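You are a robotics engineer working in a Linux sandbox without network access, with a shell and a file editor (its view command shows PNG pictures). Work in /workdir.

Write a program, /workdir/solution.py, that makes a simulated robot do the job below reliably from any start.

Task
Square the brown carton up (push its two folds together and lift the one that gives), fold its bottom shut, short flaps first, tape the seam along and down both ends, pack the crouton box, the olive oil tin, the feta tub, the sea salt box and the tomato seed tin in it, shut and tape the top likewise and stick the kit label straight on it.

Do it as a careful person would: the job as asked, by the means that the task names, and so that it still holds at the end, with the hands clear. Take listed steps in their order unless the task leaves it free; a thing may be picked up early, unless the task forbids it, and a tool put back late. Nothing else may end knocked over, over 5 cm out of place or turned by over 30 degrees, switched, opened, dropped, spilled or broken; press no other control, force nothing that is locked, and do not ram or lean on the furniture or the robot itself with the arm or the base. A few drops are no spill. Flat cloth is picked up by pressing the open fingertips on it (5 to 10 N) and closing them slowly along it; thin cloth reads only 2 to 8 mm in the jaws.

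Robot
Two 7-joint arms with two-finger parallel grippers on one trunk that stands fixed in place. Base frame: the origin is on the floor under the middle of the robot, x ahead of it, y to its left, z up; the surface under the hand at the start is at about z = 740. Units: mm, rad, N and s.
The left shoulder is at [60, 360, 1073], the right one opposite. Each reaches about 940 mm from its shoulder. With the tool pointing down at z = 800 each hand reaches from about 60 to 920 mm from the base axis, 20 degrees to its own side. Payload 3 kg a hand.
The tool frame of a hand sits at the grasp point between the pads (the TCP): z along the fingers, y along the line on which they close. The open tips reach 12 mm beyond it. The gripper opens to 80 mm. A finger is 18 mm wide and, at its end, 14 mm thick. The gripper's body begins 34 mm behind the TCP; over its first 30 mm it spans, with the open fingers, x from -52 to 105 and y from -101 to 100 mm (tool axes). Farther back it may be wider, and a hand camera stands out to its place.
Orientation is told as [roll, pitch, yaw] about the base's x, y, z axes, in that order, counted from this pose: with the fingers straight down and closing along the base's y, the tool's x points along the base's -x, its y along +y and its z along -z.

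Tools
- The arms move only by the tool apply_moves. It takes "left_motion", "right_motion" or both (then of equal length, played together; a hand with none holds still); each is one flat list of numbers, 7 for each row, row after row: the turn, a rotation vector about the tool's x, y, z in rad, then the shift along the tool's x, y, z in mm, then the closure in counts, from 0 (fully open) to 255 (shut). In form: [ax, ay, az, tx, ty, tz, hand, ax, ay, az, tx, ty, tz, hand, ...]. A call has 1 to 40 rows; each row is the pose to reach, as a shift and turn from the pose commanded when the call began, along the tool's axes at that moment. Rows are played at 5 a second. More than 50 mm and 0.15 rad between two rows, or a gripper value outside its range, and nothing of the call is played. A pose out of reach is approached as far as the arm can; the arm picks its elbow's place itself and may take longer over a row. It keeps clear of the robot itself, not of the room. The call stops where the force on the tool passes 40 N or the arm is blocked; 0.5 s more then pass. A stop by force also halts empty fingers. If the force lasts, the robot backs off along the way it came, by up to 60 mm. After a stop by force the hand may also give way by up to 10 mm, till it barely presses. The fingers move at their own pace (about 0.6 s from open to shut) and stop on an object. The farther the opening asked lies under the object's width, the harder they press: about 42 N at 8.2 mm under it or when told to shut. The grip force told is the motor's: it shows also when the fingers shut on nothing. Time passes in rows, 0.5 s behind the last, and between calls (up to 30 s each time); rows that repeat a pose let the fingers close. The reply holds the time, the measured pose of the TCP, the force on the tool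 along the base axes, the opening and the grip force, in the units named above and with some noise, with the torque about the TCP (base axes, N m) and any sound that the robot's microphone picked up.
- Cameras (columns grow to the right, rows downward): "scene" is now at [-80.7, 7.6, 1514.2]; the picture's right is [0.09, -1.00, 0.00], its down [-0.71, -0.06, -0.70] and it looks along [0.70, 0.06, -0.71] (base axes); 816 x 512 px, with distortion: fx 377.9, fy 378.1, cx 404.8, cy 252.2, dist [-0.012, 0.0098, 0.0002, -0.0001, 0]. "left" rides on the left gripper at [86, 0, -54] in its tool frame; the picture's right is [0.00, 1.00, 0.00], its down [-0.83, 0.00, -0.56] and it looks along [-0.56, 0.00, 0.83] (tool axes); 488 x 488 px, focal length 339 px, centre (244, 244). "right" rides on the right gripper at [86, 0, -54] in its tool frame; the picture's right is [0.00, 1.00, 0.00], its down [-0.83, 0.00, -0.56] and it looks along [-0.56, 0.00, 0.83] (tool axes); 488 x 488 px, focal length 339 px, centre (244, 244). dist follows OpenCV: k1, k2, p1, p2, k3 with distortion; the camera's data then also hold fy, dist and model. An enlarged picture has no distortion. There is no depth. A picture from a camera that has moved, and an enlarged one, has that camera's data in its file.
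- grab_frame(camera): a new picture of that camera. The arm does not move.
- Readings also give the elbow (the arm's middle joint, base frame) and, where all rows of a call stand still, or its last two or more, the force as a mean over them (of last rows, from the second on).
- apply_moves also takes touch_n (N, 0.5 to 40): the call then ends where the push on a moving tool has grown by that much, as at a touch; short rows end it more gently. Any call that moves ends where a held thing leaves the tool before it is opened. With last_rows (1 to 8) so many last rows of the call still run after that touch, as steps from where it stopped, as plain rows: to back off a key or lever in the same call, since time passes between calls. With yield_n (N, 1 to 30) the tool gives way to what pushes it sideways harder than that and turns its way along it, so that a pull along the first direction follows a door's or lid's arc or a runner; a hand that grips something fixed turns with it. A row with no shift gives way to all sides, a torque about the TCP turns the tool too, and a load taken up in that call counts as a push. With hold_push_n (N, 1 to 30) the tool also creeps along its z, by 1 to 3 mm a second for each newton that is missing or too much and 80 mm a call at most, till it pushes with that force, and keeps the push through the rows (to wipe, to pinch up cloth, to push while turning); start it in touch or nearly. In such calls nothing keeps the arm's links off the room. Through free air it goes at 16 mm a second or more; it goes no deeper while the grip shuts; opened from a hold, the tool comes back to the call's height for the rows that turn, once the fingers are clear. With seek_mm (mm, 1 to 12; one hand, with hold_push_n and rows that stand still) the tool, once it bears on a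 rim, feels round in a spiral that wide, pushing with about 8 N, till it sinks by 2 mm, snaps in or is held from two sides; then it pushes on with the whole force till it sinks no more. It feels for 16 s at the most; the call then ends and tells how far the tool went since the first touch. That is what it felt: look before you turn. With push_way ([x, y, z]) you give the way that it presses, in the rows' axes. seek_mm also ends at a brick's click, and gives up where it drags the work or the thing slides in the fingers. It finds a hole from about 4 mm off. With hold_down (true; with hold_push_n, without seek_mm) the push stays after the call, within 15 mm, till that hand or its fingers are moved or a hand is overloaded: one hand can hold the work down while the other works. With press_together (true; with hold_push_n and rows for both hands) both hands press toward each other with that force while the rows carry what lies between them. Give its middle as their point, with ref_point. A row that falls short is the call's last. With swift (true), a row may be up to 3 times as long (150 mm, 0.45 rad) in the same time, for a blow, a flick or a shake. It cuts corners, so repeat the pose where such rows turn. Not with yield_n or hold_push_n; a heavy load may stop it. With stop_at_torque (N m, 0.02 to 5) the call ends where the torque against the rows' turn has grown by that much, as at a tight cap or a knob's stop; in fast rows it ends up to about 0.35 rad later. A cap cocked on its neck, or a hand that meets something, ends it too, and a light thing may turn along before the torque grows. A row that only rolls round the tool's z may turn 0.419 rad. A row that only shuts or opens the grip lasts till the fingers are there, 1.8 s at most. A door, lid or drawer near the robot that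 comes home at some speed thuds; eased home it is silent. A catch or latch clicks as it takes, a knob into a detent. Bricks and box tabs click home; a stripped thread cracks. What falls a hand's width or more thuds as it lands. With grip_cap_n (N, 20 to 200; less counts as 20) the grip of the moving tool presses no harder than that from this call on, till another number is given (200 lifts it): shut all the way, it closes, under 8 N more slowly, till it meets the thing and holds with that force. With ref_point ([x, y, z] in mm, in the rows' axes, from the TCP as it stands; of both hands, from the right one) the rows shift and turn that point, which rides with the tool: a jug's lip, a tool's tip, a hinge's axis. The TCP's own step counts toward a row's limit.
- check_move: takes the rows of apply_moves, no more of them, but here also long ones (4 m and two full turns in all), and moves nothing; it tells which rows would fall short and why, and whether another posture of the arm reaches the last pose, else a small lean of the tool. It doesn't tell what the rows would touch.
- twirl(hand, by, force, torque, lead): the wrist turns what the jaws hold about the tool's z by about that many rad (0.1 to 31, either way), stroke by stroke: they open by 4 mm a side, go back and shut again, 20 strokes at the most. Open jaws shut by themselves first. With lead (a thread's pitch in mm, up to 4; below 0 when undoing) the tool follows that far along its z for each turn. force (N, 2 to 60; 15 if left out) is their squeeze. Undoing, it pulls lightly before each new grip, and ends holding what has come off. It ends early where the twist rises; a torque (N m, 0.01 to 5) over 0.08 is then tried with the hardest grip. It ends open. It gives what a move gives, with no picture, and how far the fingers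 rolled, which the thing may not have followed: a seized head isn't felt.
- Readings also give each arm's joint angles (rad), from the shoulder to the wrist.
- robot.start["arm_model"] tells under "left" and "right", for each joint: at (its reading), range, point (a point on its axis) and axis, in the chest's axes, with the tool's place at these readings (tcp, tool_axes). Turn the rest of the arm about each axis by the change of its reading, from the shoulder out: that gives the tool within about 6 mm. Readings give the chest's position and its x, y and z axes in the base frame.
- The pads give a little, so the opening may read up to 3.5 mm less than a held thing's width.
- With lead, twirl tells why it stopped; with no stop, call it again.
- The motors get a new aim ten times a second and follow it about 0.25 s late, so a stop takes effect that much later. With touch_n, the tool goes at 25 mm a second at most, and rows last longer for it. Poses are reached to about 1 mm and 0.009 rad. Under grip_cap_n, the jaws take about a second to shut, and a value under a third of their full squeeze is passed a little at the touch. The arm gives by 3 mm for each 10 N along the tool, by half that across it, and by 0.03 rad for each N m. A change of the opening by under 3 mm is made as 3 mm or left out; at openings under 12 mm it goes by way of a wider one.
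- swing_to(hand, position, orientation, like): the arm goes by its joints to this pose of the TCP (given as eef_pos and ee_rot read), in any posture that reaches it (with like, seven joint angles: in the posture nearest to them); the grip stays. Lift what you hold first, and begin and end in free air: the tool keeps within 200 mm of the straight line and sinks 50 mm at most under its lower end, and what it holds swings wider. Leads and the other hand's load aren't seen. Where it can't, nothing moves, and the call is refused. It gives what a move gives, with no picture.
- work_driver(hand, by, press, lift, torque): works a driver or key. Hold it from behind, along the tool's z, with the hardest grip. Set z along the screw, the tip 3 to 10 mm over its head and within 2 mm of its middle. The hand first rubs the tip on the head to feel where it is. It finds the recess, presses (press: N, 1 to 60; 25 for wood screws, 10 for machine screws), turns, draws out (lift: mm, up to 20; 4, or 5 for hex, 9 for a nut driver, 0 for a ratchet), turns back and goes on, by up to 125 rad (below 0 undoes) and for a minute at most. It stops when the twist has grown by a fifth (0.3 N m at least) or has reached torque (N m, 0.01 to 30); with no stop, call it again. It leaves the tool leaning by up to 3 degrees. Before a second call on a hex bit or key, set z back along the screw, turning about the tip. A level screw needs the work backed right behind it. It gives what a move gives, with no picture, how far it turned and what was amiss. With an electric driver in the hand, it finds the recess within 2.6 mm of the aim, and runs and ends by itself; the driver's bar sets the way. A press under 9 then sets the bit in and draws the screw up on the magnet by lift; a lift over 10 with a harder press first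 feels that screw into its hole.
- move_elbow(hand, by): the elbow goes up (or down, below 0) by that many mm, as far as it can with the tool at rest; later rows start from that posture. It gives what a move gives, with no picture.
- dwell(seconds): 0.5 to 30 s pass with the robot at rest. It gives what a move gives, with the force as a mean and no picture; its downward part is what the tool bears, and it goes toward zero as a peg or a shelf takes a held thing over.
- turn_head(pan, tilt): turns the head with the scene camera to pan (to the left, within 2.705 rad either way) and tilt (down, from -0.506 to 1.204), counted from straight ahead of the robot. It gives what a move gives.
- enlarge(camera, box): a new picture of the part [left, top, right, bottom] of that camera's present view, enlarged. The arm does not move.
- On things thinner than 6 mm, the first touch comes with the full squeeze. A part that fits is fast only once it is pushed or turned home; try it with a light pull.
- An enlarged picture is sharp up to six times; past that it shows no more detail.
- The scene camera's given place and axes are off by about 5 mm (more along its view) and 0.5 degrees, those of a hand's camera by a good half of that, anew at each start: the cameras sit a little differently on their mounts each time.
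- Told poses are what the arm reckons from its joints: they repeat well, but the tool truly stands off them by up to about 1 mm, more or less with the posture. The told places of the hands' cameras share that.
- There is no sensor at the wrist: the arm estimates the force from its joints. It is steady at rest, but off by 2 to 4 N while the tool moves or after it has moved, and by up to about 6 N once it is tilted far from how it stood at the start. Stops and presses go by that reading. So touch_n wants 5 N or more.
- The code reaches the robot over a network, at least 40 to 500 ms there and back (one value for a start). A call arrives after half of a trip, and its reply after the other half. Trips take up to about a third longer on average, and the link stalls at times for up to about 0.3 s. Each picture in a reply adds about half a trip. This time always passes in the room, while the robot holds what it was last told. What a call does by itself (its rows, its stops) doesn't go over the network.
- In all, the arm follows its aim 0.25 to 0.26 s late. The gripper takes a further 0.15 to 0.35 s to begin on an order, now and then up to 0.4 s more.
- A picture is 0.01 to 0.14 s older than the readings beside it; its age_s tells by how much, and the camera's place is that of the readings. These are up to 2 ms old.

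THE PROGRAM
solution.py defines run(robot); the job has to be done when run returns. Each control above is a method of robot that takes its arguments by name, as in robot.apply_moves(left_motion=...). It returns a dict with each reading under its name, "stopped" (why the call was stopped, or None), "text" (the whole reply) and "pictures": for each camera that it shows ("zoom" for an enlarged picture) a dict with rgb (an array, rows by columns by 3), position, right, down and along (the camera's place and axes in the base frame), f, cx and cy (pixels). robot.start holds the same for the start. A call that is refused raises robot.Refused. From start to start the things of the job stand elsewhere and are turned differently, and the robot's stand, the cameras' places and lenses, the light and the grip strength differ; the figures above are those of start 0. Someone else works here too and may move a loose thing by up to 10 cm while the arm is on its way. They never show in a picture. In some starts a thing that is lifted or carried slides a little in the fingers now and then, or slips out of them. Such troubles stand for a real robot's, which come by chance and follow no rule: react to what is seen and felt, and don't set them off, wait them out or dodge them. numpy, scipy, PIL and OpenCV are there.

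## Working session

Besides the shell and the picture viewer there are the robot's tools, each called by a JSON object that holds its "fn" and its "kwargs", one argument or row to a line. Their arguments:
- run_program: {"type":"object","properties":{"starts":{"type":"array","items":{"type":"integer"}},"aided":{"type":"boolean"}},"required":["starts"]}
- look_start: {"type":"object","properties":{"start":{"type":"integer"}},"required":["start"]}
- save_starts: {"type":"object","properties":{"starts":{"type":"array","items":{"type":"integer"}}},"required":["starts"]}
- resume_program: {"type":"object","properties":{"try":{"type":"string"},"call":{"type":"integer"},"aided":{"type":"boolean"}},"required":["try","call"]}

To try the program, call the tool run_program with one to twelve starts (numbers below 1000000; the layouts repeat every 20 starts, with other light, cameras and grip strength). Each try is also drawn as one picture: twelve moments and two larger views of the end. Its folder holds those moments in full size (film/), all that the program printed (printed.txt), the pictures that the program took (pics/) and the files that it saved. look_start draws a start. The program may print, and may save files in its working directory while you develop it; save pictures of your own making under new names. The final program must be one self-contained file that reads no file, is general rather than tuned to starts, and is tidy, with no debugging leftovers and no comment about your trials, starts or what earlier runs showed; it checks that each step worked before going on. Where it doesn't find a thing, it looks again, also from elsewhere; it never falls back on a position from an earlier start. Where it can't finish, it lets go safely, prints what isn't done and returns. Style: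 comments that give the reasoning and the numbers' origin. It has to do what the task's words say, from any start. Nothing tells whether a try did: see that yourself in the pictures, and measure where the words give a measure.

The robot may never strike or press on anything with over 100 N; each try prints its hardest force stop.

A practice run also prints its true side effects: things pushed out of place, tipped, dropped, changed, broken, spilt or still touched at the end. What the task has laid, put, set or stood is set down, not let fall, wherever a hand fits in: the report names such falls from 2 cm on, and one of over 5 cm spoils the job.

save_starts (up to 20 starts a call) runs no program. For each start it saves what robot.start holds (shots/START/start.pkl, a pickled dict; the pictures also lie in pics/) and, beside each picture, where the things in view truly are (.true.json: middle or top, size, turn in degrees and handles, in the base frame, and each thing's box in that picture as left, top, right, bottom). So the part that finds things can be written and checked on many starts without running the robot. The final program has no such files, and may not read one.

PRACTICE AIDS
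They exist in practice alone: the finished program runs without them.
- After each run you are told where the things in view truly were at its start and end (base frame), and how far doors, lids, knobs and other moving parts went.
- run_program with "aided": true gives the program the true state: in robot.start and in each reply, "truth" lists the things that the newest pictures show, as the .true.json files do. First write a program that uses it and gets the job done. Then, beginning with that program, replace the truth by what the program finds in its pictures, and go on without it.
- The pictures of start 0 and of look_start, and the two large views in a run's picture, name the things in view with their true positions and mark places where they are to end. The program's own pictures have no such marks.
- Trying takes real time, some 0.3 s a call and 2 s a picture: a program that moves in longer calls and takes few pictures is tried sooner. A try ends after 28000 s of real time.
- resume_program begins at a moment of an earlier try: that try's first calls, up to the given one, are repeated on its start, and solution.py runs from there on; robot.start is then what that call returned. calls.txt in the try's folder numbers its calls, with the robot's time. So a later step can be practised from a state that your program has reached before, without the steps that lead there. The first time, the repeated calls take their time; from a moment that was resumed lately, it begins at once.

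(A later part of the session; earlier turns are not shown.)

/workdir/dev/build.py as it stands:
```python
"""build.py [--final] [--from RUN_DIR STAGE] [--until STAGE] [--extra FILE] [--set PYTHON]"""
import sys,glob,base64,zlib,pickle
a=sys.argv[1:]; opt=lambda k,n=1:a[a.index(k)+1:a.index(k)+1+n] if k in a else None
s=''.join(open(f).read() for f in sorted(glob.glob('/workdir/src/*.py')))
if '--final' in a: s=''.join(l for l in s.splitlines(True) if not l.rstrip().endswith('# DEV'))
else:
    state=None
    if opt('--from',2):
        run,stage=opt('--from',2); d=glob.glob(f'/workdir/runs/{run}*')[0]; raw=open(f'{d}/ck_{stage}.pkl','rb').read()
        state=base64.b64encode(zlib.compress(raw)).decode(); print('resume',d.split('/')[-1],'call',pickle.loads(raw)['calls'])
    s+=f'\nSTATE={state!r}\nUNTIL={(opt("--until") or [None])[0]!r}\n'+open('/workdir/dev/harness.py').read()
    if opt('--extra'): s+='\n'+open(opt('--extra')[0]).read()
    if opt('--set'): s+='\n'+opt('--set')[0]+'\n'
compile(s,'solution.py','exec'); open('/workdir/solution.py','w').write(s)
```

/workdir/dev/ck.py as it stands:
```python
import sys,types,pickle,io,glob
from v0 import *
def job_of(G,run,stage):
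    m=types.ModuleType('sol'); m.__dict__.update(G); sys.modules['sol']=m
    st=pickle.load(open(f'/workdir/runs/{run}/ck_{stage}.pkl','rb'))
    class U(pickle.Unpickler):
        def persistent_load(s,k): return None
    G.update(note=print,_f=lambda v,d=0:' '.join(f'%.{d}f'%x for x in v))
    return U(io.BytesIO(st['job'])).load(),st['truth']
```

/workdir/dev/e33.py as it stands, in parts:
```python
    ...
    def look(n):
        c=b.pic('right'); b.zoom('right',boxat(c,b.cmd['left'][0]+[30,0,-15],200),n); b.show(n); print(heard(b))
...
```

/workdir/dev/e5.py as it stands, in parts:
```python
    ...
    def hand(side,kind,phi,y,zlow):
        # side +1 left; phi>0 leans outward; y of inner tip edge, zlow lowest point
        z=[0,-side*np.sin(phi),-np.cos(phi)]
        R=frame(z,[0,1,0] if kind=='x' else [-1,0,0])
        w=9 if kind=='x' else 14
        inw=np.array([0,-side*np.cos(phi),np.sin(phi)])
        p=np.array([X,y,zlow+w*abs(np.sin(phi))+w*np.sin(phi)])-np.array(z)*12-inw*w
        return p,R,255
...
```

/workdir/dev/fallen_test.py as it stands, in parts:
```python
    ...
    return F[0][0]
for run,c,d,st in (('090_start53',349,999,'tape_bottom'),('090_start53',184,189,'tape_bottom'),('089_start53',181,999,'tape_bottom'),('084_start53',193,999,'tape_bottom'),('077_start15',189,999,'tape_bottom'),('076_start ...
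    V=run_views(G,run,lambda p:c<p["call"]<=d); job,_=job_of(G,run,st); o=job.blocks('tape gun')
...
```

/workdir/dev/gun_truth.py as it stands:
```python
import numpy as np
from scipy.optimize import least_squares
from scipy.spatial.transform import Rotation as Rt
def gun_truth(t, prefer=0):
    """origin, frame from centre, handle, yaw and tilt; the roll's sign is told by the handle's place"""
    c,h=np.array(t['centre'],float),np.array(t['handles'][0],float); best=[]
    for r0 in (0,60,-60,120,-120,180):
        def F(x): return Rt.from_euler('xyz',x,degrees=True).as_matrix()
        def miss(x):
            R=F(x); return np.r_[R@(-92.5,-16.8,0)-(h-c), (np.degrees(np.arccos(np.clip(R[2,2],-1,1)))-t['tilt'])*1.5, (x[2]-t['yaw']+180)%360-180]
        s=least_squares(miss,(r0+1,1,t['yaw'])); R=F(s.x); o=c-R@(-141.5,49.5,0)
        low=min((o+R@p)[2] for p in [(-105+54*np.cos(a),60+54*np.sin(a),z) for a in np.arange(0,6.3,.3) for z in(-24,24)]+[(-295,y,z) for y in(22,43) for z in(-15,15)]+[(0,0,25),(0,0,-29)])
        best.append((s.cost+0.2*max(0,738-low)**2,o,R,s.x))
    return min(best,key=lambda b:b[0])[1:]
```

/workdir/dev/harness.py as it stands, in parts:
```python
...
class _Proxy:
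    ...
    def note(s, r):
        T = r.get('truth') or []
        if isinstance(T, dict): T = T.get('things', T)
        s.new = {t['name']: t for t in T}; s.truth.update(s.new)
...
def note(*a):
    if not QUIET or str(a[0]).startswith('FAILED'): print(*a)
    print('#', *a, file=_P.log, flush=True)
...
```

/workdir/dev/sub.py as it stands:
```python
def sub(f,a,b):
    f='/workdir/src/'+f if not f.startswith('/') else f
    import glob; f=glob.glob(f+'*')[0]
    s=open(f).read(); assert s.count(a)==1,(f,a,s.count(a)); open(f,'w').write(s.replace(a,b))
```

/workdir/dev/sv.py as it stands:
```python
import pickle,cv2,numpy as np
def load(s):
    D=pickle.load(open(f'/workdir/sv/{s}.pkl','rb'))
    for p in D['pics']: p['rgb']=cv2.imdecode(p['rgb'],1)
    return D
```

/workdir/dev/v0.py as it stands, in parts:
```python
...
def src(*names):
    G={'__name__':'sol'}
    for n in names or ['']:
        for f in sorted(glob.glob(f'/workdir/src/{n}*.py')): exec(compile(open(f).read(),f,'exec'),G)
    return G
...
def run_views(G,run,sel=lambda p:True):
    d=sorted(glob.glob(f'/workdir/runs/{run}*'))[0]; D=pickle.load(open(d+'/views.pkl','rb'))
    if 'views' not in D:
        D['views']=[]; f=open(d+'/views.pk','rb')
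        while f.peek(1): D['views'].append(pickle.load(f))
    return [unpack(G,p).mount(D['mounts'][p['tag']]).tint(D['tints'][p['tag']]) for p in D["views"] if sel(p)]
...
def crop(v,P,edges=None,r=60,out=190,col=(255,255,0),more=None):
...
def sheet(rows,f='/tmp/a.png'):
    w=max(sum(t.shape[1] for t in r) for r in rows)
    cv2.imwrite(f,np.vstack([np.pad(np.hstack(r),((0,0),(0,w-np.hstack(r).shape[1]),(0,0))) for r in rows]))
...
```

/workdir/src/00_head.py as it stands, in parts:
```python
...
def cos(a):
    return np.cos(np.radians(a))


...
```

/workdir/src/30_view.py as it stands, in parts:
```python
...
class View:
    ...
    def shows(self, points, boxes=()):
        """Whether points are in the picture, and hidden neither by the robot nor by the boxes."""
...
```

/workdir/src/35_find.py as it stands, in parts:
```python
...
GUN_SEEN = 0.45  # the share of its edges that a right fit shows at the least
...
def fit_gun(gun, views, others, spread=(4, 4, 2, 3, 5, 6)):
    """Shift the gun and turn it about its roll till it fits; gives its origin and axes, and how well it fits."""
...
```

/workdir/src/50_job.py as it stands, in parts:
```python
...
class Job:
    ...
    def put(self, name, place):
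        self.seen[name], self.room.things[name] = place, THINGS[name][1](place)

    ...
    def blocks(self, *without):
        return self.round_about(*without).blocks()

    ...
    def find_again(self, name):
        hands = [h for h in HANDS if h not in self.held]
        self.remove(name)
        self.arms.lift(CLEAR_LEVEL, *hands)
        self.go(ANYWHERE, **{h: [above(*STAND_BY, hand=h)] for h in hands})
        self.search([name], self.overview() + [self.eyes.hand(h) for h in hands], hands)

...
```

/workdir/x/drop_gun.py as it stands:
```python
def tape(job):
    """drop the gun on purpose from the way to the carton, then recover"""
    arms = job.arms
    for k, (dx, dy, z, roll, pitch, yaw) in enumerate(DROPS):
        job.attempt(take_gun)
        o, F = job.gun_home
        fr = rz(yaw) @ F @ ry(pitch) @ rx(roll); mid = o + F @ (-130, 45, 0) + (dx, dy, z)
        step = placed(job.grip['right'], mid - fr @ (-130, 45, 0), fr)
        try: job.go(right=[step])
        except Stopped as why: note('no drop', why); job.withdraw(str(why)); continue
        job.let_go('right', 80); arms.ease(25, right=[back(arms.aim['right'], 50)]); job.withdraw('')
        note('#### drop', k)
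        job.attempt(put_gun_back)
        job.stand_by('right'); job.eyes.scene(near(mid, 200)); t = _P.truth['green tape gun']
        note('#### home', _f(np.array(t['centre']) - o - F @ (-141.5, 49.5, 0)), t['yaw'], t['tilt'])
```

```bash
cd /workdir && ./py - <<'E'
from sub import sub
sub('35_',"GUN_SEEN = 0.45  # the share of its edges that a right fit shows at the least","GUN_SEEN = 0.5  # a right fit shows over half of the edges")
sub('67_',"""    if job.look('tape gun', [hand]) > 25:
        return False
""","""    if not gun_is_there(job, hand):
        return False
""")
sub('67_',"""def grasp_gun(job, hand, grip, opening):""","""def lies_flat(gun):
    return gun[1][2, 2] > cos(8)


def gun_is_there(job, hand):
    \"\"\"Look at the gun again from close by; tells whether it is still about where it was seen.\"\"\"
    if lies_flat(job.seen['tape gun']):
        return job.look('tape gun', [hand]) < 25
    gun, quality = fit_gun(job.seen['tape gun'], [job.eyes.hand(hand)], job.blocks('tape gun'))
    note('refit gun q%.2f' % quality)  # DEV
    job.put('tape gun', gun)
    if quality < GUN_SEEN:
        job.find_again('tape gun')
    return quality >= GUN_SEEN


def grasp_gun(job, hand, grip, opening):""")
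sub('67_',"    if job.look('tape gun', [hand]) < 15:\n","    if gun_is_there(job, hand):\n")
sub('67_',"(job.seen['tape gun'][1][2, 2] < 0.99 or grip_worth","(not lies_flat(job.seen['tape gun']) or grip_worth")
E
sed -i "s/,('076_start1',664,999,'tape_top'),('081_start30',233,999,'tape_bottom')//" dev/fallen_test.py
ls runs/08[0-9]*/views.pk | wc -l; ls sv | head -30; cat src/20_move.py
```

```text
22
0.pkl
1.pkl
10.pkl
11.pkl
12.pkl
13.pkl
14.pkl
15.pkl
16.pkl
17.pkl
18.pkl
19.pkl
2.pkl
3.pkl
4.pkl
5.pkl
6.pkl
7.pkl
8.pkl
9.pkl
cal.pkl
found.pkl
goods.pkl
truths.pkl


# ---------------------------------------------------------------------------------------------
# Moving

FAST, SLOW, CREEP = 45, 11, 3  # mm a row. A knock rises by about 5 N for each mm a row.
NO_LOAD = np.zeros((0, 4))


class Stopped(Exception):
    """A move did not get to its end."""


def shifted(step, by, opening=None):
    return step[0] + by, step[1], step[2] if opening is None else opening


def back(step, by, opening=None):
    """The step drawn back along the fingers."""
    return shifted(step, -by * step[1][:, 2], opening)


def between(a, b, part):
    return a[0] + (b[0] - a[0]) * part, a[1] @ rotmat(rotvec(a[1].T @ b[1]) * part), b[2]


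def distance(a, b):
    """Shift (mm) and turn (rad) between two poses."""
    return norm(b[0] - a[0]), norm(rotvec(a[1].T @ b[1]))


def filled(paths, pace, turning=None):
    """Paths of equal length with steps put in, so that none is longer than the pace."""
    turning = turning or min(0.14, max(0.05, pace / 130))
    out = [[p[0]] for p in paths]
    for i in range(1, len(paths[0])):
        n = max(int(np.ceil(max(s / pace, t / turning, 1e-3))) for s, t in (distance(p[i - 1], p[i]) for p in paths))
        for o, p in zip(out, paths):
            o += [between(p[i - 1], p[i], k / n) for k in range(1, n + 1)]
    return out


class Arms:
    """Keeps each hand's aim, as rows are counted from it, and the last readings."""

    def __init__(self, robot):
        self.robot, self.reading = robot, robot.start
        self.aim = {h: (*self.pose(h), 80) for h in HANDS}
        self.load = {h: NO_LOAD for h in HANDS}
        self.width = {}  # the opening with which a hand took what it holds
        self.heard = ''

    def pose(self, hand):
        turned = Rotation.from_euler('xyz', self.reading[hand + '_ee_rot']).as_matrix()
        return np.array(self.reading[hand + '_eef_pos'], float), turned @ DOWN

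    def joints(self, hand):
        return np.array(self.reading[hand + '_joint angles'], float)

    def force(self, hand):
        return np.array(self.reading[hand + '_ft_force'], float)

    def opening(self, hand):
        return self.reading[hand + '_opening']

    def balls(self, hand):
        return all_balls(self.joints(hand), hand, self.load[hand])

    def anchor(self, *hands):
        """Count from where a free hand really is; that takes out its sag and its lag."""
        for h in hands:
            self.aim[h] = (*self.pose(h), self.aim[h][2])

    def take(self, reply):
        self.reading = reply
        self.heard += ' '.join(t for t in reply['text'].split('\n') if t.startswith('heard'))

    def trouble(self):
        """Why the last call was stopped, or None. A thing can also slip out between two calls."""
        empty = [h for h, width in self.width.items() if self.opening(h) < width - 8]
        return f'({empty[0]} hand): the held thing left the tool' if empty else self.reading['stopped']

    def rows(self, hand, steps):
        p0, r0, _ = self.aim[hand]
        return [float(v) for p, r, opening in steps
                for v in (*rotvec(r0.T @ r), *(r0.T @ (p - p0)), round(255 * (1 - opening / 80)))]

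    def move(self, pace=SLOW, rest=1, touch=None, cap=None, **paths):
        """Take one hand or both through their steps. With touch, tells whether a touch ended it."""
        hands = list(paths)
        steps = filled([[self.aim[h]] + list(paths[h]) for h in hands], pace)
        steps = [s[1:] + s[-1:] * rest for s in steps]
        options = {k: v for k, v in (('touch_n', touch), ('grip_cap_n', cap)) if v}
        for i in range(0, len(steps[0]), 40):
            part = {h: s[i:i + 40] for h, s in zip(hands, steps)}
            self.take(self.robot.apply_moves(**{h + '_motion': self.rows(h, s) for h, s in part.items()}, **options))
            self.aim.update({h: s[-1] for h, s in part.items()})
            why = self.trouble()
            if not why and any(np.greater(distance(self.pose(h), self.aim[h]), (16, 0.12)).any() for h in hands):
                why = 'out of reach'
            if why:
                self.anchor(*hands)
                if touch and 'as much as was asked' in why:
                    return True
                raise Stopped(why)
        return False

    def jaws(self, cap=None, rest=3, **openings):
        for last in (False, True):  # the jolt of jaws that meet a thing can stop the call
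            try:
                return self.move(rest=rest, cap=cap, **{h: [shifted(self.aim[h], 0, o)] for h, o in openings.items()})
            except Stopped as why:
                if last or 'passed its limit' not in str(why):
                    raise

    def press(self, force, reach, rest=None, **ways):
        """Feel forward, each hand along its way, till it pushes with the force; False if none is met.

        The arms give by about 0.3 mm for each newton. rest: the forces that were read in free air.
        """
        rest, gone = rest or {h: self.force(h) for h in ways}, dict.fromkeys(ways, 0.0)
        for _ in range(25):
            lack = {h: force + (self.force(h) - rest[h]) @ way for h, way in ways.items()}
            if all(-0.5 * force < miss < 0.15 * force for miss in lack.values()):
                return True
            if max(gone.values()) > reach:
                break
            step = {h: np.clip(0.28 * miss, -3, 3) for h, miss in lack.items()}
            gone = {h: gone[h] + step[h] for h in ways}
            self.move(CREEP, **{h: [shifted(self.aim[h], step[h] * way)] for h, way in ways.items()})
        return False

    def nudge(self, pace=SLOW, **shifts):
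        self.move(pace, **{h: [shifted(self.aim[h], by)] for h, by in shifts.items()})

    def ease(self, pace=SLOW, **paths):
        """Move in free air as far as it goes: the steps need not be reached."""
        for hand, path in paths.items():
            try:
                self.move(pace, **{hand: path})
            except Stopped as why:
                if 'left the tool' in str(why):
                    raise

    def lift(self, level, *hands):
        self.ease(FAST, **{h: [shifted(self.aim[h], Z * (level - self.aim[h][0][2]))] for h in hands
                           if self.aim[h][0][2] < level})

    def swing(self, hand, goal):
        """Go to a posture. swing_to takes only ways on which the tool goes nearly straight, so go in legs.

        Nor does it fold the elbow as far as plain rows do; there they take over.
        """
        at = self.joints(hand)
        todo = list(np.linspace(at, goal, int(np.abs(goal - at).max() / 0.9) + 2)[1:])
        while todo:
            p, r = tool_pose(todo[0], hand)
            try:
                self.take(self.robot.swing_to(hand=hand, position=p.tolist(), like=todo[0].tolist(),
                                              orientation=Rotation.from_matrix(r @ DOWN).as_euler('xyz').tolist()))
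            except self.robot.Refused:
                if np.abs(todo[0] - at).max() > 0.2:
                    todo.insert(0, (at + todo[0]) / 2)
                    continue
                if max(at[3], todo[0][3]) < 2.8:
                    return False
                self.ease(25, **{hand: [(p, r, self.aim[hand][2])]})
            self.anchor(hand)
            if self.trouble():
                raise Stopped(self.trouble())
            at = todo.pop(0)
        return True

    def travel(self, hand, path, boxes, alone):
        """Go to the path's first step, round the blocks, in a posture that suits the whole path.

        alone: the other arm stays where it is while this one is on the path.
        """
        other = self.balls(OTHER[hand])
        q, margin, _ = follow(filled([path], 60, 0.25)[0], hand, boxes, other if alone else None)
        if margin.max(initial=-1) < -0.2:
            raise Stopped(f'no posture of the {hand} arm fits')

        def gap(q):
            return ball_gap(*all_balls(q, hand, self.load[hand]), boxes, other)

        worth = posture_worth(q, np.minimum(margin, gap(q) / 50 + 0.1))
        goal = q[(worth - 0.04 * norm(q - self.joints(hand))).argmax()]
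        for need in (30, 55, 80, 15):  # where the robot refuses a way, it wants more room from itself
            way = route(self.joints(hand), goal, gap, need)
            if way and all(self.swing(hand, corner) for corner in way[1:]):
                break
        else:
            if norm(self.joints(hand) - goal) > 0.5:
                raise Stopped(f'no free way for the {hand} arm')
        self.move(**{hand: [path[0]]})
        self.anchor(hand)
```

```bash
cd /workdir && ./py dev/build.py --from 084_start53 tape_bottom --until turn_upright --extra x/drop_gun.py --set "QUIET=False; DROPS=[(30,0,110,-75,0,0),(80,0,120,100,0,20),(100,-40,110,170,0,0),(120,0,220,-40,70,30),(100,30,200,120,30,60)]"
```

```text
resume 084_start53 call 153
```

{"fn": "resume_program", "kwargs": {
  "try": "084_start53",
  "call": 153,
  "aided": true
}}

```text
start 53: the program ran to its end; ended at 1909 s after 817 calls; force stops 0; side effects: none; picture: runs/091_start53/film.png
truly, at the start (base frame, mm): brown carton middle [469.0, 5.0, 742.0], turned -90.0 degrees; crouton box middle [374.0, 187.0, 760.0], turned 36.0 degrees; brown carton inside top [424.0, 5.0, 828.0], turned -90.0 degrees; olive oil tin middle [361.0, 344.0, 756.0], turned -58.0 degrees; feta tub middle [463.0, 369.0, 758.0], turned -172.0 degrees; sea salt box middle [513.0, 194.0, 756.0], turned 99.0 degrees; tomato seed tin middle [400.0, -553.0, 751.0], turned 172.0 degrees; kit label middle [604.0, 250.0, 815.0], turned -90.0 degrees; label feeder middle [630.0, 250.0, 777.0], turned -90.0 degrees; brown carton back top flap middle [563.0, -165.0, 752.0], turned to 0.0 degrees (shut 90.0, open 0.0); brown carton back wall middle [469.0, -165.0, 752.0], turned to 178.0 degrees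 (shut 90.0, open 0.0); brown carton left wall middle [469.0, 40.0, 749.0], turned to 2.0 degrees (shut 90.0, open 0.0); brown carton left top flap middle [559.0, 40.0, 749.0], turned to 0.0 degrees (shut 90.0, open 0.0); brown carton back bottom flap middle [375.0, -165.0, 752.0], turned to 0.0 degrees (shut 90.0, open 0.0); brown carton front top flap middle [563.0, 5.0, 742.0], turned to 0.0 degrees (shut 90.0, open 0.0); brown carton left bottom flap middle [379.0, 40.0, 749.0], turned to 0.0 degrees (shut 90.0, open 0.0)
truly, at the end (base frame, mm): brown carton middle [472.0, -59.0, 876.0], turned -61.0 degrees; crouton box middle [574.0, 387.0, 760.0], turned 66.0 degrees; olive oil tin middle [361.0, 344.0, 756.0], turned -58.0 degrees; feta tub middle [463.0, 369.0, 758.0], turned -172.0 degrees; sea salt box middle [513.0, 194.0, 756.0], turned 99.0 degrees; tomato seed tin middle [400.0, -553.0, 751.0], turned 172.0 degrees; kit label middle [604.0, 250.0, 815.0], turned -90.0 degrees; green tape gun middle [350.0, -366.0, 781.0], turned -1.0 degrees; brown carton left wall middle [488.0, 90.0, 876.0], turned to 90.2 degrees (shut 90.0, open 0.0); brown carton left bottom flap middle [509.0, 53.0, 925.0], turned to 87.2 degrees (shut 90.0, open 0.0); brown carton left top flap middle [488.0, 90.0, 787.0], turned to 0.0 degrees (shut 90.0, open 0.0); brown carton front bottom flap middle [501.0, -42.0, 954.0], turned to 51.3 degrees (shut 90.0, open 0.0); brown carton back bottom flap middle [596.0, 12.0, 957.0], turned to 46.4 degrees (shut 90.0, open 0.0); brown carton right wall middle [608.0, -122.0, 876.0], turned to 90.2 degrees (shut 90.0, open 0.0); brown carton right bottom flap middle [586.0, -84.0, 925.0], turned to 87.6 degrees (shut 90.0, open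 0.0); brown carton back wall middle [623.0, 27.0, 876.0], turned to 89.8 degrees (shut 90.0, open 0.0)
truly, parts that move: brown carton back top flap turns from 90 (shut) to 0 (open) degrees: 0 at the start, -0.6 to 3.4 on the way, 1.4 at the end; brown carton back wall turns from 90 (shut) to 0 (open) degrees: 178 at the start, 45 to 178 on the way, 89.8 at the end; brown carton left wall turns from 90 (shut) to 0 (open) degrees: 2 at the start, 2 to 135 on the way, 90.2 at the end; brown carton left top flap turns from 90 (shut) to 0 (open) degrees: 0 at the start, 0 to 0 on the way, 0 at the end; brown carton back bottom flap turns from 90 (shut) to 0 (open) degrees: 0 at the start, -0.4 to 90.3 on the way, 46.4 at the end; brown carton front top flap turns from 90 (shut) to 0 (open) degrees: 0 at the start, -2.1 to 0.6 on the way, -0.6 at the end; brown carton left bottom flap turns from 90 (shut) to 0 (open) degrees: 0 at the start, 0 to 101 on the way, 87.2 at the end; brown carton front bottom flap turns from 90 (shut) to 0 (open) degrees: 0 at the start, 0 to 90.3 on the way, 51.3 at the end
gun 498 -405 769 0 0 2 true [498.0, -406.0, 769.0] 2.0 0
#### drop 0
gun 536 -390 825 -90 48 39 true [535.0, -393.0, 827.0] 40.0 90
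carry gun 3 [0, 0, 0, 0] ('411 -425 2', set(), 'right')
refit gun q0.72
AGAIN put_gun_back (right hand): the held thing left the tool ['put_gun_back:2383', 'take_gun:2373', 'carry_gun:2336', 'go:1820', 'travel:531', '<genexpr>:531', 'swing:510']
gun 350 -365 779 -90 -34 -0 true [350.0, -366.0, 781.0] -1.0 90
carry gun 3 [] None
carry gun 3 [] None
drag gun 386 -365 890 110 0 0
refit gun q0.49
gun 350 -365 780 -90 -34 -0 true [350.0, -366.0, 781.0] -1.0 90
carry gun 3 [] None
carry gun 3 [] None
drag gun 386 -365 891 110 0 0
refit gun q0.63
gun 350 -365 779 -90 -34 -0 true [350.0, -366.0, 781.0] -1.0 90
carry gun 3 [] None
carry gun 3 [] None
drag gun 386 -365 890 110 0 0
refit gun q0.67
gun 350 -365 779 -90 -34 -0 true [350.0, -366.0, 781.0] -1.0 90
carry gun 3 [] None
carry gun 3 [] None
drag gun 386 -365 890 110 0 0
refit gun q0.59
gun 350 -365 779 -90 -34 -0 true [350.0, -366.0, 781.0] -1.0 90
carry gun 3 [] None
carry gun 3 [] None
drag gun 386 -365 890 110 0 0
refit gun q0.68
gun 350 -365 779 -90 -34 -0 true [350.0, -366.0, 781.0] -1.0 90
carry gun 3 [] None
carry gun 3 [] None
drag gun 386 -365 890 110 0 0
refit gun q0.66
gun 350 -365 779 -90 -34 -0 true [350.0, -366.0, 781.0] -1.0 90
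carry gun 3 [] None
carry gun 3 [] None
drag gun 386 -365 890 110 0 0
refit gun q0.62
gun 350 -365 779 -90 -34 -1 true [350.0, -366.0, 781.0] -1.0 90
carry gun 3 [] None
carry gun 3 [] None
drag gun 386 -365 890 110 0 0
refit gun q0.67
gun 350 -365 780 -90 -34 -1 true [350.0, -366.0, 781.0] -1.0 90
carry gun 3 [] None
carry gun 3 [] None
drag gun 386 -365 891 110 0 0
refit gun q0.65
gun 350 -365 780 -90 -34 -0 true [350.0, -366.0, 781.0] -1.0 90
carry gun 3 [] None
carry gun 3 [] None
drag gun 386 -365 891 110 0 0
refit gun q0.65
gun 350 -365 779 -90 -34 -0 true [350.0, -366.0, 781.0] -1.0 90
carry gun 3 [] None
carry gun 3 [] None
drag gun 386 -365 890 110 0 0
refit gun q0.60
gun 350 -365 780 -90 -34 -0 true [350.0, -366.0, 781.0] -1.0 90
carry gun 3 [] None
carry gun 3 [] None
drag gun 386 -365 891 110 0 0
refit gun q0.63
FAILED in tape_bottom call 968 Unfinished('cannot pick up the tape gun') ['attempt:1801', 'tape:2864', 'attempt:1801', 'put_gun_back:2383', 'take_gun:2377']
calls 969 refused 1 t 1908.6 wall 1521
```

```bash
cd /workdir && dev/lg 091_start53 186 250 230 r; sed -n '/^def drag/,/^def [a-z]*[^g](/p' src/40_steps.py src/55_goods.py src/60_erect.py | head -60
```

```text
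# gun 536 -390 825 -90 48 39 true [535.0, -393.0, 827.0] 40.0 90
# carry gun 3 [0, 0, 0, 0] ('411 -425 2', set(), 'right')
189 swing<go<grasp_gun<carry_gun<take_gun<put_gun_back t351 r:482 -490 1082 F 0 1 -1 o80
190 swing<go<grasp_gun<carry_gun<take_gun<put_gun_back t353 r:559 -370 985 F 1 2 0 o80
191 go<grasp_gun<carry_gun<take_gun<put_gun_back t355 r:562 -370 984 F 2 2 1 o50
# refit gun q0.72
193 grasp_gun<carry_gun<take_gun<put_gun_back t357 r:540 -388 898 F 1 2 -0 o50
194 grasp_gun<carry_gun<take_gun<put_gun_back t360 r:522 -402 879 F 0 2 0 o50
195 jaws<grasp_gun<carry_gun<take_gun<put_gun_back t361 r:522 -402 879 F 1 2 0 o34
196 nudge<grasp_gun<carry_gun<take_gun<put_gun_back t363 r:522 -402 909 F 1 2 -4 o34 [tape INr -49 -0 22 44 -0 7 y39 t90]
197 nudge<grasp_gun<carry_gun<take_gun<put_gun_back t365 r:522 -402 989 F 1 2 -4 o34
198 swing<go<carry_gun<take_gun<put_gun_back t367 r:459 -412 960 F 1 2 -0 o0 heard: thud STOP stopped (right hand): the held thing left the tool; the commanded pose is now the measured one [tape at 349 -365 781 y0 t90]
# AGAIN put_gun_back (right hand): the held thing left the tool ['put_gun_back:2383', 'take_gun:2373', 'carry_gun:2336', 'go:1820', 'travel:531', '<genexpr>:531', 'swing:510']
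199 withdraw t369 r:458 -412 960 F 1 2 -0 o0
200 jaws<let_go<withdraw t371 r:458 -412 960 F 1 2 -0 o14
201 ease<withdraw t373 r:476 -419 1002 F 1 1 -1 o14
202 ease<withdraw t375 r:476 -418 1086 F 0 -0 1 o14
203 swing<go<find_again<take_gun<put_gun_back t376 r:476 -418 1085 F 0 -0 0 o14
204 go<find_again<take_gun<put_gun_back t377 r:476 -418 1085 F 0 -0 0 o14
205 swing<go<find_again<take_gun<put_gun_back t379 r:380 -541 1100 F 0 1 1 o14
206 go<find_again<take_gun<put_gun_back t381 r:380 -539 1100 F 0 1 1 o80
212 swing<go<search<find_again<take_gun<put_gun_back t387 r:380 -540 1100 F 1 1 1 o80
213 go<search<find_again<take_gun<put_gun_back t388 r:380 -539 1100 F 1 1 1 o80
214 swing<go<search<find_again<take_gun<put_gun_back t390 r:450 -520 1020 F 1 1 0 o80
215 go<search<find_again<take_gun<put_gun_back t391 r:450 -521 1021 F 1 1 0 o80
218 swing<go<search<find_again<take_gun<put_gun_back t398 r:449 -521 1020 F 0 0 0 o80
219 go<search<find_again<take_gun<put_gun_back t399 r:449 -520 1020 F 0 1 0 o80
220 swing<go<search<find_again<take_gun<put_gun_back t400 r:621 -480 1020 F 1 0 1 o80
221 go<search<find_again<take_gun<put_gun_back t402 r:620 -479 1020 F 0 1 1 o80
224 swing<go<search<find_again<take_gun<put_gun_back t410 r:619 -480 1020 F 0 0 1 o80
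225 swing<go<search<find_again<take_gun<put_gun_back t412 r:619 -480 1020 F 0 1 1 o80
226 go<search<find_again<take_gun<put_gun_back t413 r:619 -480 1020 F 0 1 1 o80
227 swing<go<search<find_again<take_gun<put_gun_back t415 r:524 -429 1026 F 0 -0 1 o80
228 swing<go<search<find_again<take_gun<put_gun_back t417 r:420 -400 1000 F 0 1 2 o80
229 go<search<find_again<take_gun<put_gun_back t418 r:420 -400 999 F -0 0 1 o80
232 swing<go<search<find_again<take_gun<put_gun_back t428 r:420 -400 1000 F -0 0 2 o80
233 swing<go<search<find_again<take_gun<put_gun_back t430 r:420 -400 1000 F 0 0 1 o80
234 go<search<find_again<take_gun<put_gun_back t431 r:420 -400 1000 F 0 0 1 o80
235 swing<go<search<find_again<take_gun<put_gun_back t433 r:567 -369 1054 F 2 0 1 o80
236 swing<go<search<find_again<take_gun<put_gun_back t435 r:680 -330 1050 F 0 1 0 o80
237 go<search<find_again<take_gun<put_gun_back t436 r:680 -330 1050 F 0 1 0 o80
240 swing<go<search<find_again<take_gun<put_gun_back t446 r:680 -330 1050 F 1 1 0 o80
241 swing<go<search<find_again<take_gun<put_gun_back t448 r:680 -330 1050 F 1 1 1 o80
242 go<search<find_again<take_gun<put_gun_back t449 r:680 -330 1050 F 1 1 1 o80
243 swing<go<search<find_again<take_gun<put_gun_back t451 r:523 -225 1071 F 1 1 1 o80
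244 swing<go<search<find_again<take_gun<put_gun_back t453 r:339 -200 1020 F 1 1 0 o80
245 go<search<find_again<take_gun<put_gun_back t454 r:341 -200 1020 F 1 1 0 o80
# gun 350 -365 779 -90 -34 -0 true [350.0, -366.0, 781.0] -1.0 90
2 # carry gun 3 [] None
# drag gun 386 -365 890 110 0 0
248 swing<go<drag_gun<take_gun<put_gun_back t466 r:358 -237 1026 F 1 1 1 o80
249 swing<go<drag_gun<take_gun<put_gun_back t468 r:372 -277 1024 F 0 0 1 o80
250 swing<go<drag_gun<take_gun<put_gun_back t470 r:381 -321 1016 F -0 2 1 o80
def drag(arms, force, **paths):
    """Press on a thing with the fingertips and draw it along: they hold better than the table does."""
    arms.move(25, **{h: [shifted(p[0], 14 * Z)] for h, p in paths.items()})
    arms.move(CREEP, **{h: [shifted(p[0], 4 * Z)] for h, p in paths.items()})
    if arms.press(force, 16, **{h: -Z for h in paths}):
        arms.move(**{h: [shifted(s, arms.aim[h][0] - p[0][0]) for s in p] for h, p in paths.items()})
    arms.nudge(**{h: 12 * Z for h in paths})
    arms.nudge(FAST, **{h: 90 * Z for h in paths})


def hand_for(box):
    return 'left' if box.centre[1] > -60 else 'right'


def easiest(hand, options, blocks):
```

```bash
cd /workdir && dev/lg 091_start53 250 275 230 r; cat > /tmp/t1.py <<'E'
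from v0 import *
G=src(); globals().update(G)
V=run_views(G,'091_start53',lambda p:200<p["call"]<260)
P=np.array([350,-366,781.])
VV=[v for v in V if v.shows(P[None])[0]]
print([(v.camera,v.info['call']) for v in VV])
sheet([[crop(v,P,None,220,400) for v in (VV[0],VV[-2],VV[-1])]])
E
./py /tmp/t1.py
```

```text
250 swing<go<drag_gun<take_gun<put_gun_back t470 r:381 -321 1016 F -0 2 1 o80
251 swing<go<drag_gun<take_gun<put_gun_back t472 r:386 -365 1001 F 1 1 0 o80
252 go<drag_gun<take_gun<put_gun_back t474 r:385 -365 999 F 1 1 1 o12
# refit gun q0.49
254 ease<lift<find_again<gun_is_there<drag_gun<take_gun<put_gun_back t475 r:385 -365 999 F 1 1 1 o12
255 ease<lift<find_again<gun_is_there<drag_gun<take_gun<put_gun_back t476 r:385 -365 1031 F 2 0 -0 o12
256 swing<go<find_again<gun_is_there<drag_gun<take_gun<put_gun_back t478 r:386 -365 1031 F 1 -0 0 o12
257 go<find_again<gun_is_there<drag_gun<take_gun<put_gun_back t479 r:386 -365 1031 F 1 0 1 o12
258 swing<go<find_again<gun_is_there<drag_gun<take_gun<put_gun_back t481 r:396 -421 1052 F 0 1 1 o12
259 swing<go<find_again<gun_is_there<drag_gun<take_gun<put_gun_back t483 r:394 -480 1076 F 0 1 1 o12
260 swing<go<find_again<gun_is_there<drag_gun<take_gun<put_gun_back t485 r:380 -540 1100 F 1 1 2 o12
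261 go<find_again<gun_is_there<drag_gun<take_gun<put_gun_back t487 r:380 -540 1100 F 2 1 2 o80
267 swing<go<search<find_again<gun_is_there<drag_gun<take_gun<put_gun_back t493 r:380 -540 1100 F 1 1 1 o80
268 go<search<find_again<gun_is_there<drag_gun<take_gun<put_gun_back t494 r:380 -540 1100 F 1 1 1 o80
269 swing<go<search<find_again<gun_is_there<drag_gun<take_gun<put_gun_back t496 r:451 -520 1020 F 1 2 1 o80
270 go<search<find_again<gun_is_there<drag_gun<take_gun<put_gun_back t497 r:449 -520 1020 F 2 1 1 o80
273 swing<go<search<find_again<gun_is_there<drag_gun<take_gun<put_gun_back t505 r:449 -520 1020 F 1 1 1 o80
274 go<search<find_again<gun_is_there<drag_gun<take_gun<put_gun_back t507 r:449 -520 1020 F 1 1 1 o80
275 swing<go<search<find_again<gun_is_there<drag_gun<take_gun<put_gun_back t509 r:620 -480 1020 F 0 1 1 o80
[('scene', 208), ('scene', 209), ('right', 211), ('right', 217), ('right', 231), ('right', 247), ('right', 253)]
```

View /tmp/a.png

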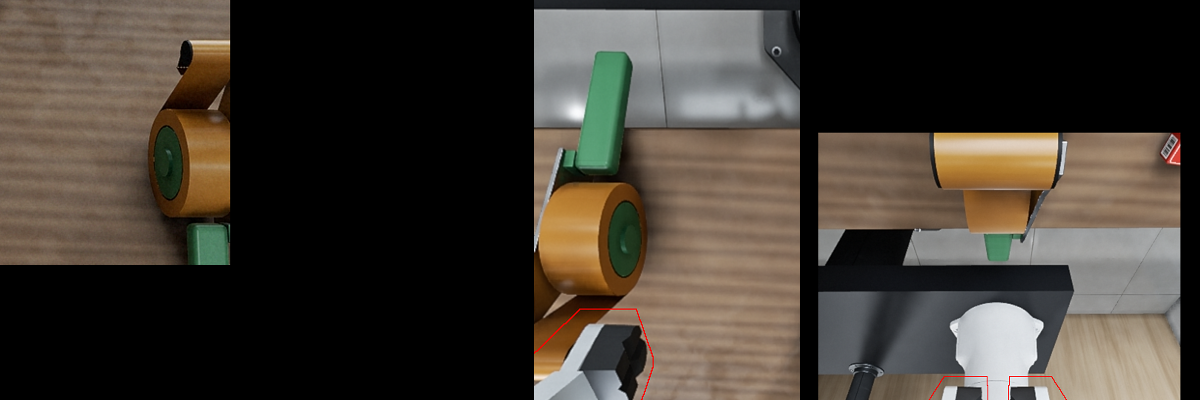

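```bash
cd /workdir && cat src/00_head.py src/05_box.py && grep -n "GUN_GRIP" src/*.py && sed -n '/^def placed/,/^$/p;/^def hand_points/,/^$/p;/^def gap_to/,/^$/p;/^def margin/,/^$/p;/^def underside/,/^$/p' src/*.py
```

```text
"""Erect, tape, pack and label the brown carton with two arms.

Units are mm, N and degrees unless a name says otherwise. A pose is (position, axes) in the base
frame; a step of a path is (position, axes, jaw opening).
"""
import contextlib
import functools
import itertools

import cv2
import numpy as np
from scipy import ndimage
from scipy.optimize import least_squares
from scipy.sparse import coo_matrix
from scipy.sparse.csgraph import connected_components
from scipy.spatial import cKDTree
from scipy.spatial.distance import cdist
from scipy.spatial.transform import Rotation

HANDS = ('left', 'right')
SIDE = {'left': 1, 'right': -1}
OTHER = {'left': 'right', 'right': 'left'}
TABLE = 740.0
X, Y, Z = np.eye(3)
DOWN = np.diag([-1.0, 1.0, -1.0])  # tool axes at roll = pitch = yaw = 0


class Unfinished(Exception):
    """A step did not work and cannot be put right."""


def sin(a):
    return np.sin(np.radians(a))


def cos(a):
    return np.cos(np.radians(a))


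def turn(axis, a):
    """Rotation by a about base axis 0, 1 or 2; a may be an array."""
    i, j = (axis + 1) % 3, (axis + 2) % 3
    m = np.zeros(np.shape(a) + (3, 3))
    m[..., axis, axis] = 1
    m[..., i, i] = m[..., j, j] = cos(a)
    m[..., j, i] = sin(a)
    m[..., i, j] = -sin(a)
    return m


def rx(a):
    return turn(0, a)


def ry(a):
    return turn(1, a)


def rz(a):
    return turn(2, a)


def norm(v):
    return np.linalg.norm(v, axis=-1)


def unit(v):
    v = np.asarray(v, float)
    return v / norm(v)[..., None]


def wrap(a, period=360):
    return (a + period / 2) % period - period / 2


def axes(z, x):
    """Tool axes with the fingers along z and the camera toward x."""
    z = unit(z)
    x = unit(np.asarray(x, float) - z * np.dot(x, z))
    return np.c_[x, np.cross(z, x), z]


def rotvec(m):
    return Rotation.from_matrix(m).as_rotvec()


def rotmat(v):
    return Rotation.from_rotvec(v).as_matrix()


class Box:
    """A block: its middle, its axes and its size along them."""

    CORNERS = np.array(list(itertools.product((-1, 1), repeat=3)))

    def __init__(self, centre, axes, size):
        self.centre, self.axes, self.half = np.array(centre, float), axes, np.array(size, float) / 2

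    def at(self, local):
        return self.centre + np.asarray(local, float) @ self.axes.T

    def corners(self):
        return self.at(self.CORNERS * self.half)

    def yaw(self):
        return np.degrees(np.arctan2(self.axes[1, 0], self.axes[0, 0]))

    def distance(self, points):
        """How far points lie outside; below 0 inside."""
        e = np.abs((points - self.centre) @ self.axes) - self.half
        return norm(np.maximum(e, 0)) + np.minimum(e.max(-1), 0)

    def hides(self, points, eye):
        """Whether the block lies between the eye and the points; its own outline stays seen."""
        a, d = (eye - self.centre) @ self.axes, (points - eye) @ self.axes + 1e-9
        half = np.maximum(self.half - 0.7, 0.05)
        t0, t1 = (-half - a) / d, (half - a) / d
        enter, leave = np.minimum(t0, t1).max(-1), np.maximum(t0, t1).min(-1)
        return (enter < leave) & (enter < 1) & (leave > 0)

    def edges(self, foot=True):
        """The edges as pairs of ends; without those that stand on the table unless foot."""
        ends = [(a, b) for a, b in itertools.combinations(self.CORNERS, 2)
                if np.abs(a - b).sum() == 2 and (foot or a[2] + b[2] > -2)]
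        return self.at(np.array(ends) * self.half)


def top_of(box):
    return box.corners()[:, 2].max()


def standing(xy, yaw, size, foot=TABLE):
    return Box([xy[0], xy[1], foot + size[2] / 2], rz(yaw), size)
src/40_steps.py:286:GUN_GRIP = (np.array([-176, 32.7, 5.0]), ry(-25) @ DOWN @ rz(180), 0)
src/45_plan.py:39:    run = [placed(GUN_GRIP, *c.gun(*way)) for way in TAPE_WAY]
src/45_plan.py:182:                    underside([placed(GUN_GRIP, *g) for g in guns], [b for g in guns for b in gun_boxes(*g)]), places),
src/67_tape.py:130:        if job.gun_home and (not lies_flat(job.seen['tape gun']) or grip_worth(job, 'right', GUN_GRIP) < 0):
src/67_tape.py:133:        elif grasp_gun(job, 'right', GUN_GRIP, 22):
def hand_points(step):
    p, r, opening = step
    return p + np.concatenate([HAND_SKIN, finger(opening, 1), finger(opening, -1)]) @ r.T

def placed(step, origin, frame):
    return origin + frame @ step[0], frame @ step[1], step[2]

def underside(steps, boxes=()):
    """The lowest points, one for each 8 mm square, of the hands at the steps and of the blocks."""
    p = np.concatenate([np.r_[hand_points(s), s[0] + WRIST_SKIN @ s[1].T] for s in steps] + [skin(b) for b in boxes])
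    p = p[p[:, 2].argsort()]
    return p[np.unique((p[:, :2] / 8).round(), axis=0, return_index=True)[1]]

def margin(boxes=(), other=None, **paths):
    """The least margin of the arms along their paths, each in its best posture."""
    return min(follow(filled([path], 80, 0.3)[0], hand, boxes, other)[1].max(initial=-1) for hand, path in paths.items())

def gap_to(blocks, *steps):
    points = np.concatenate([hand_points(s) for s in steps])
    return min(box.distance(points).min() for box in blocks)
```

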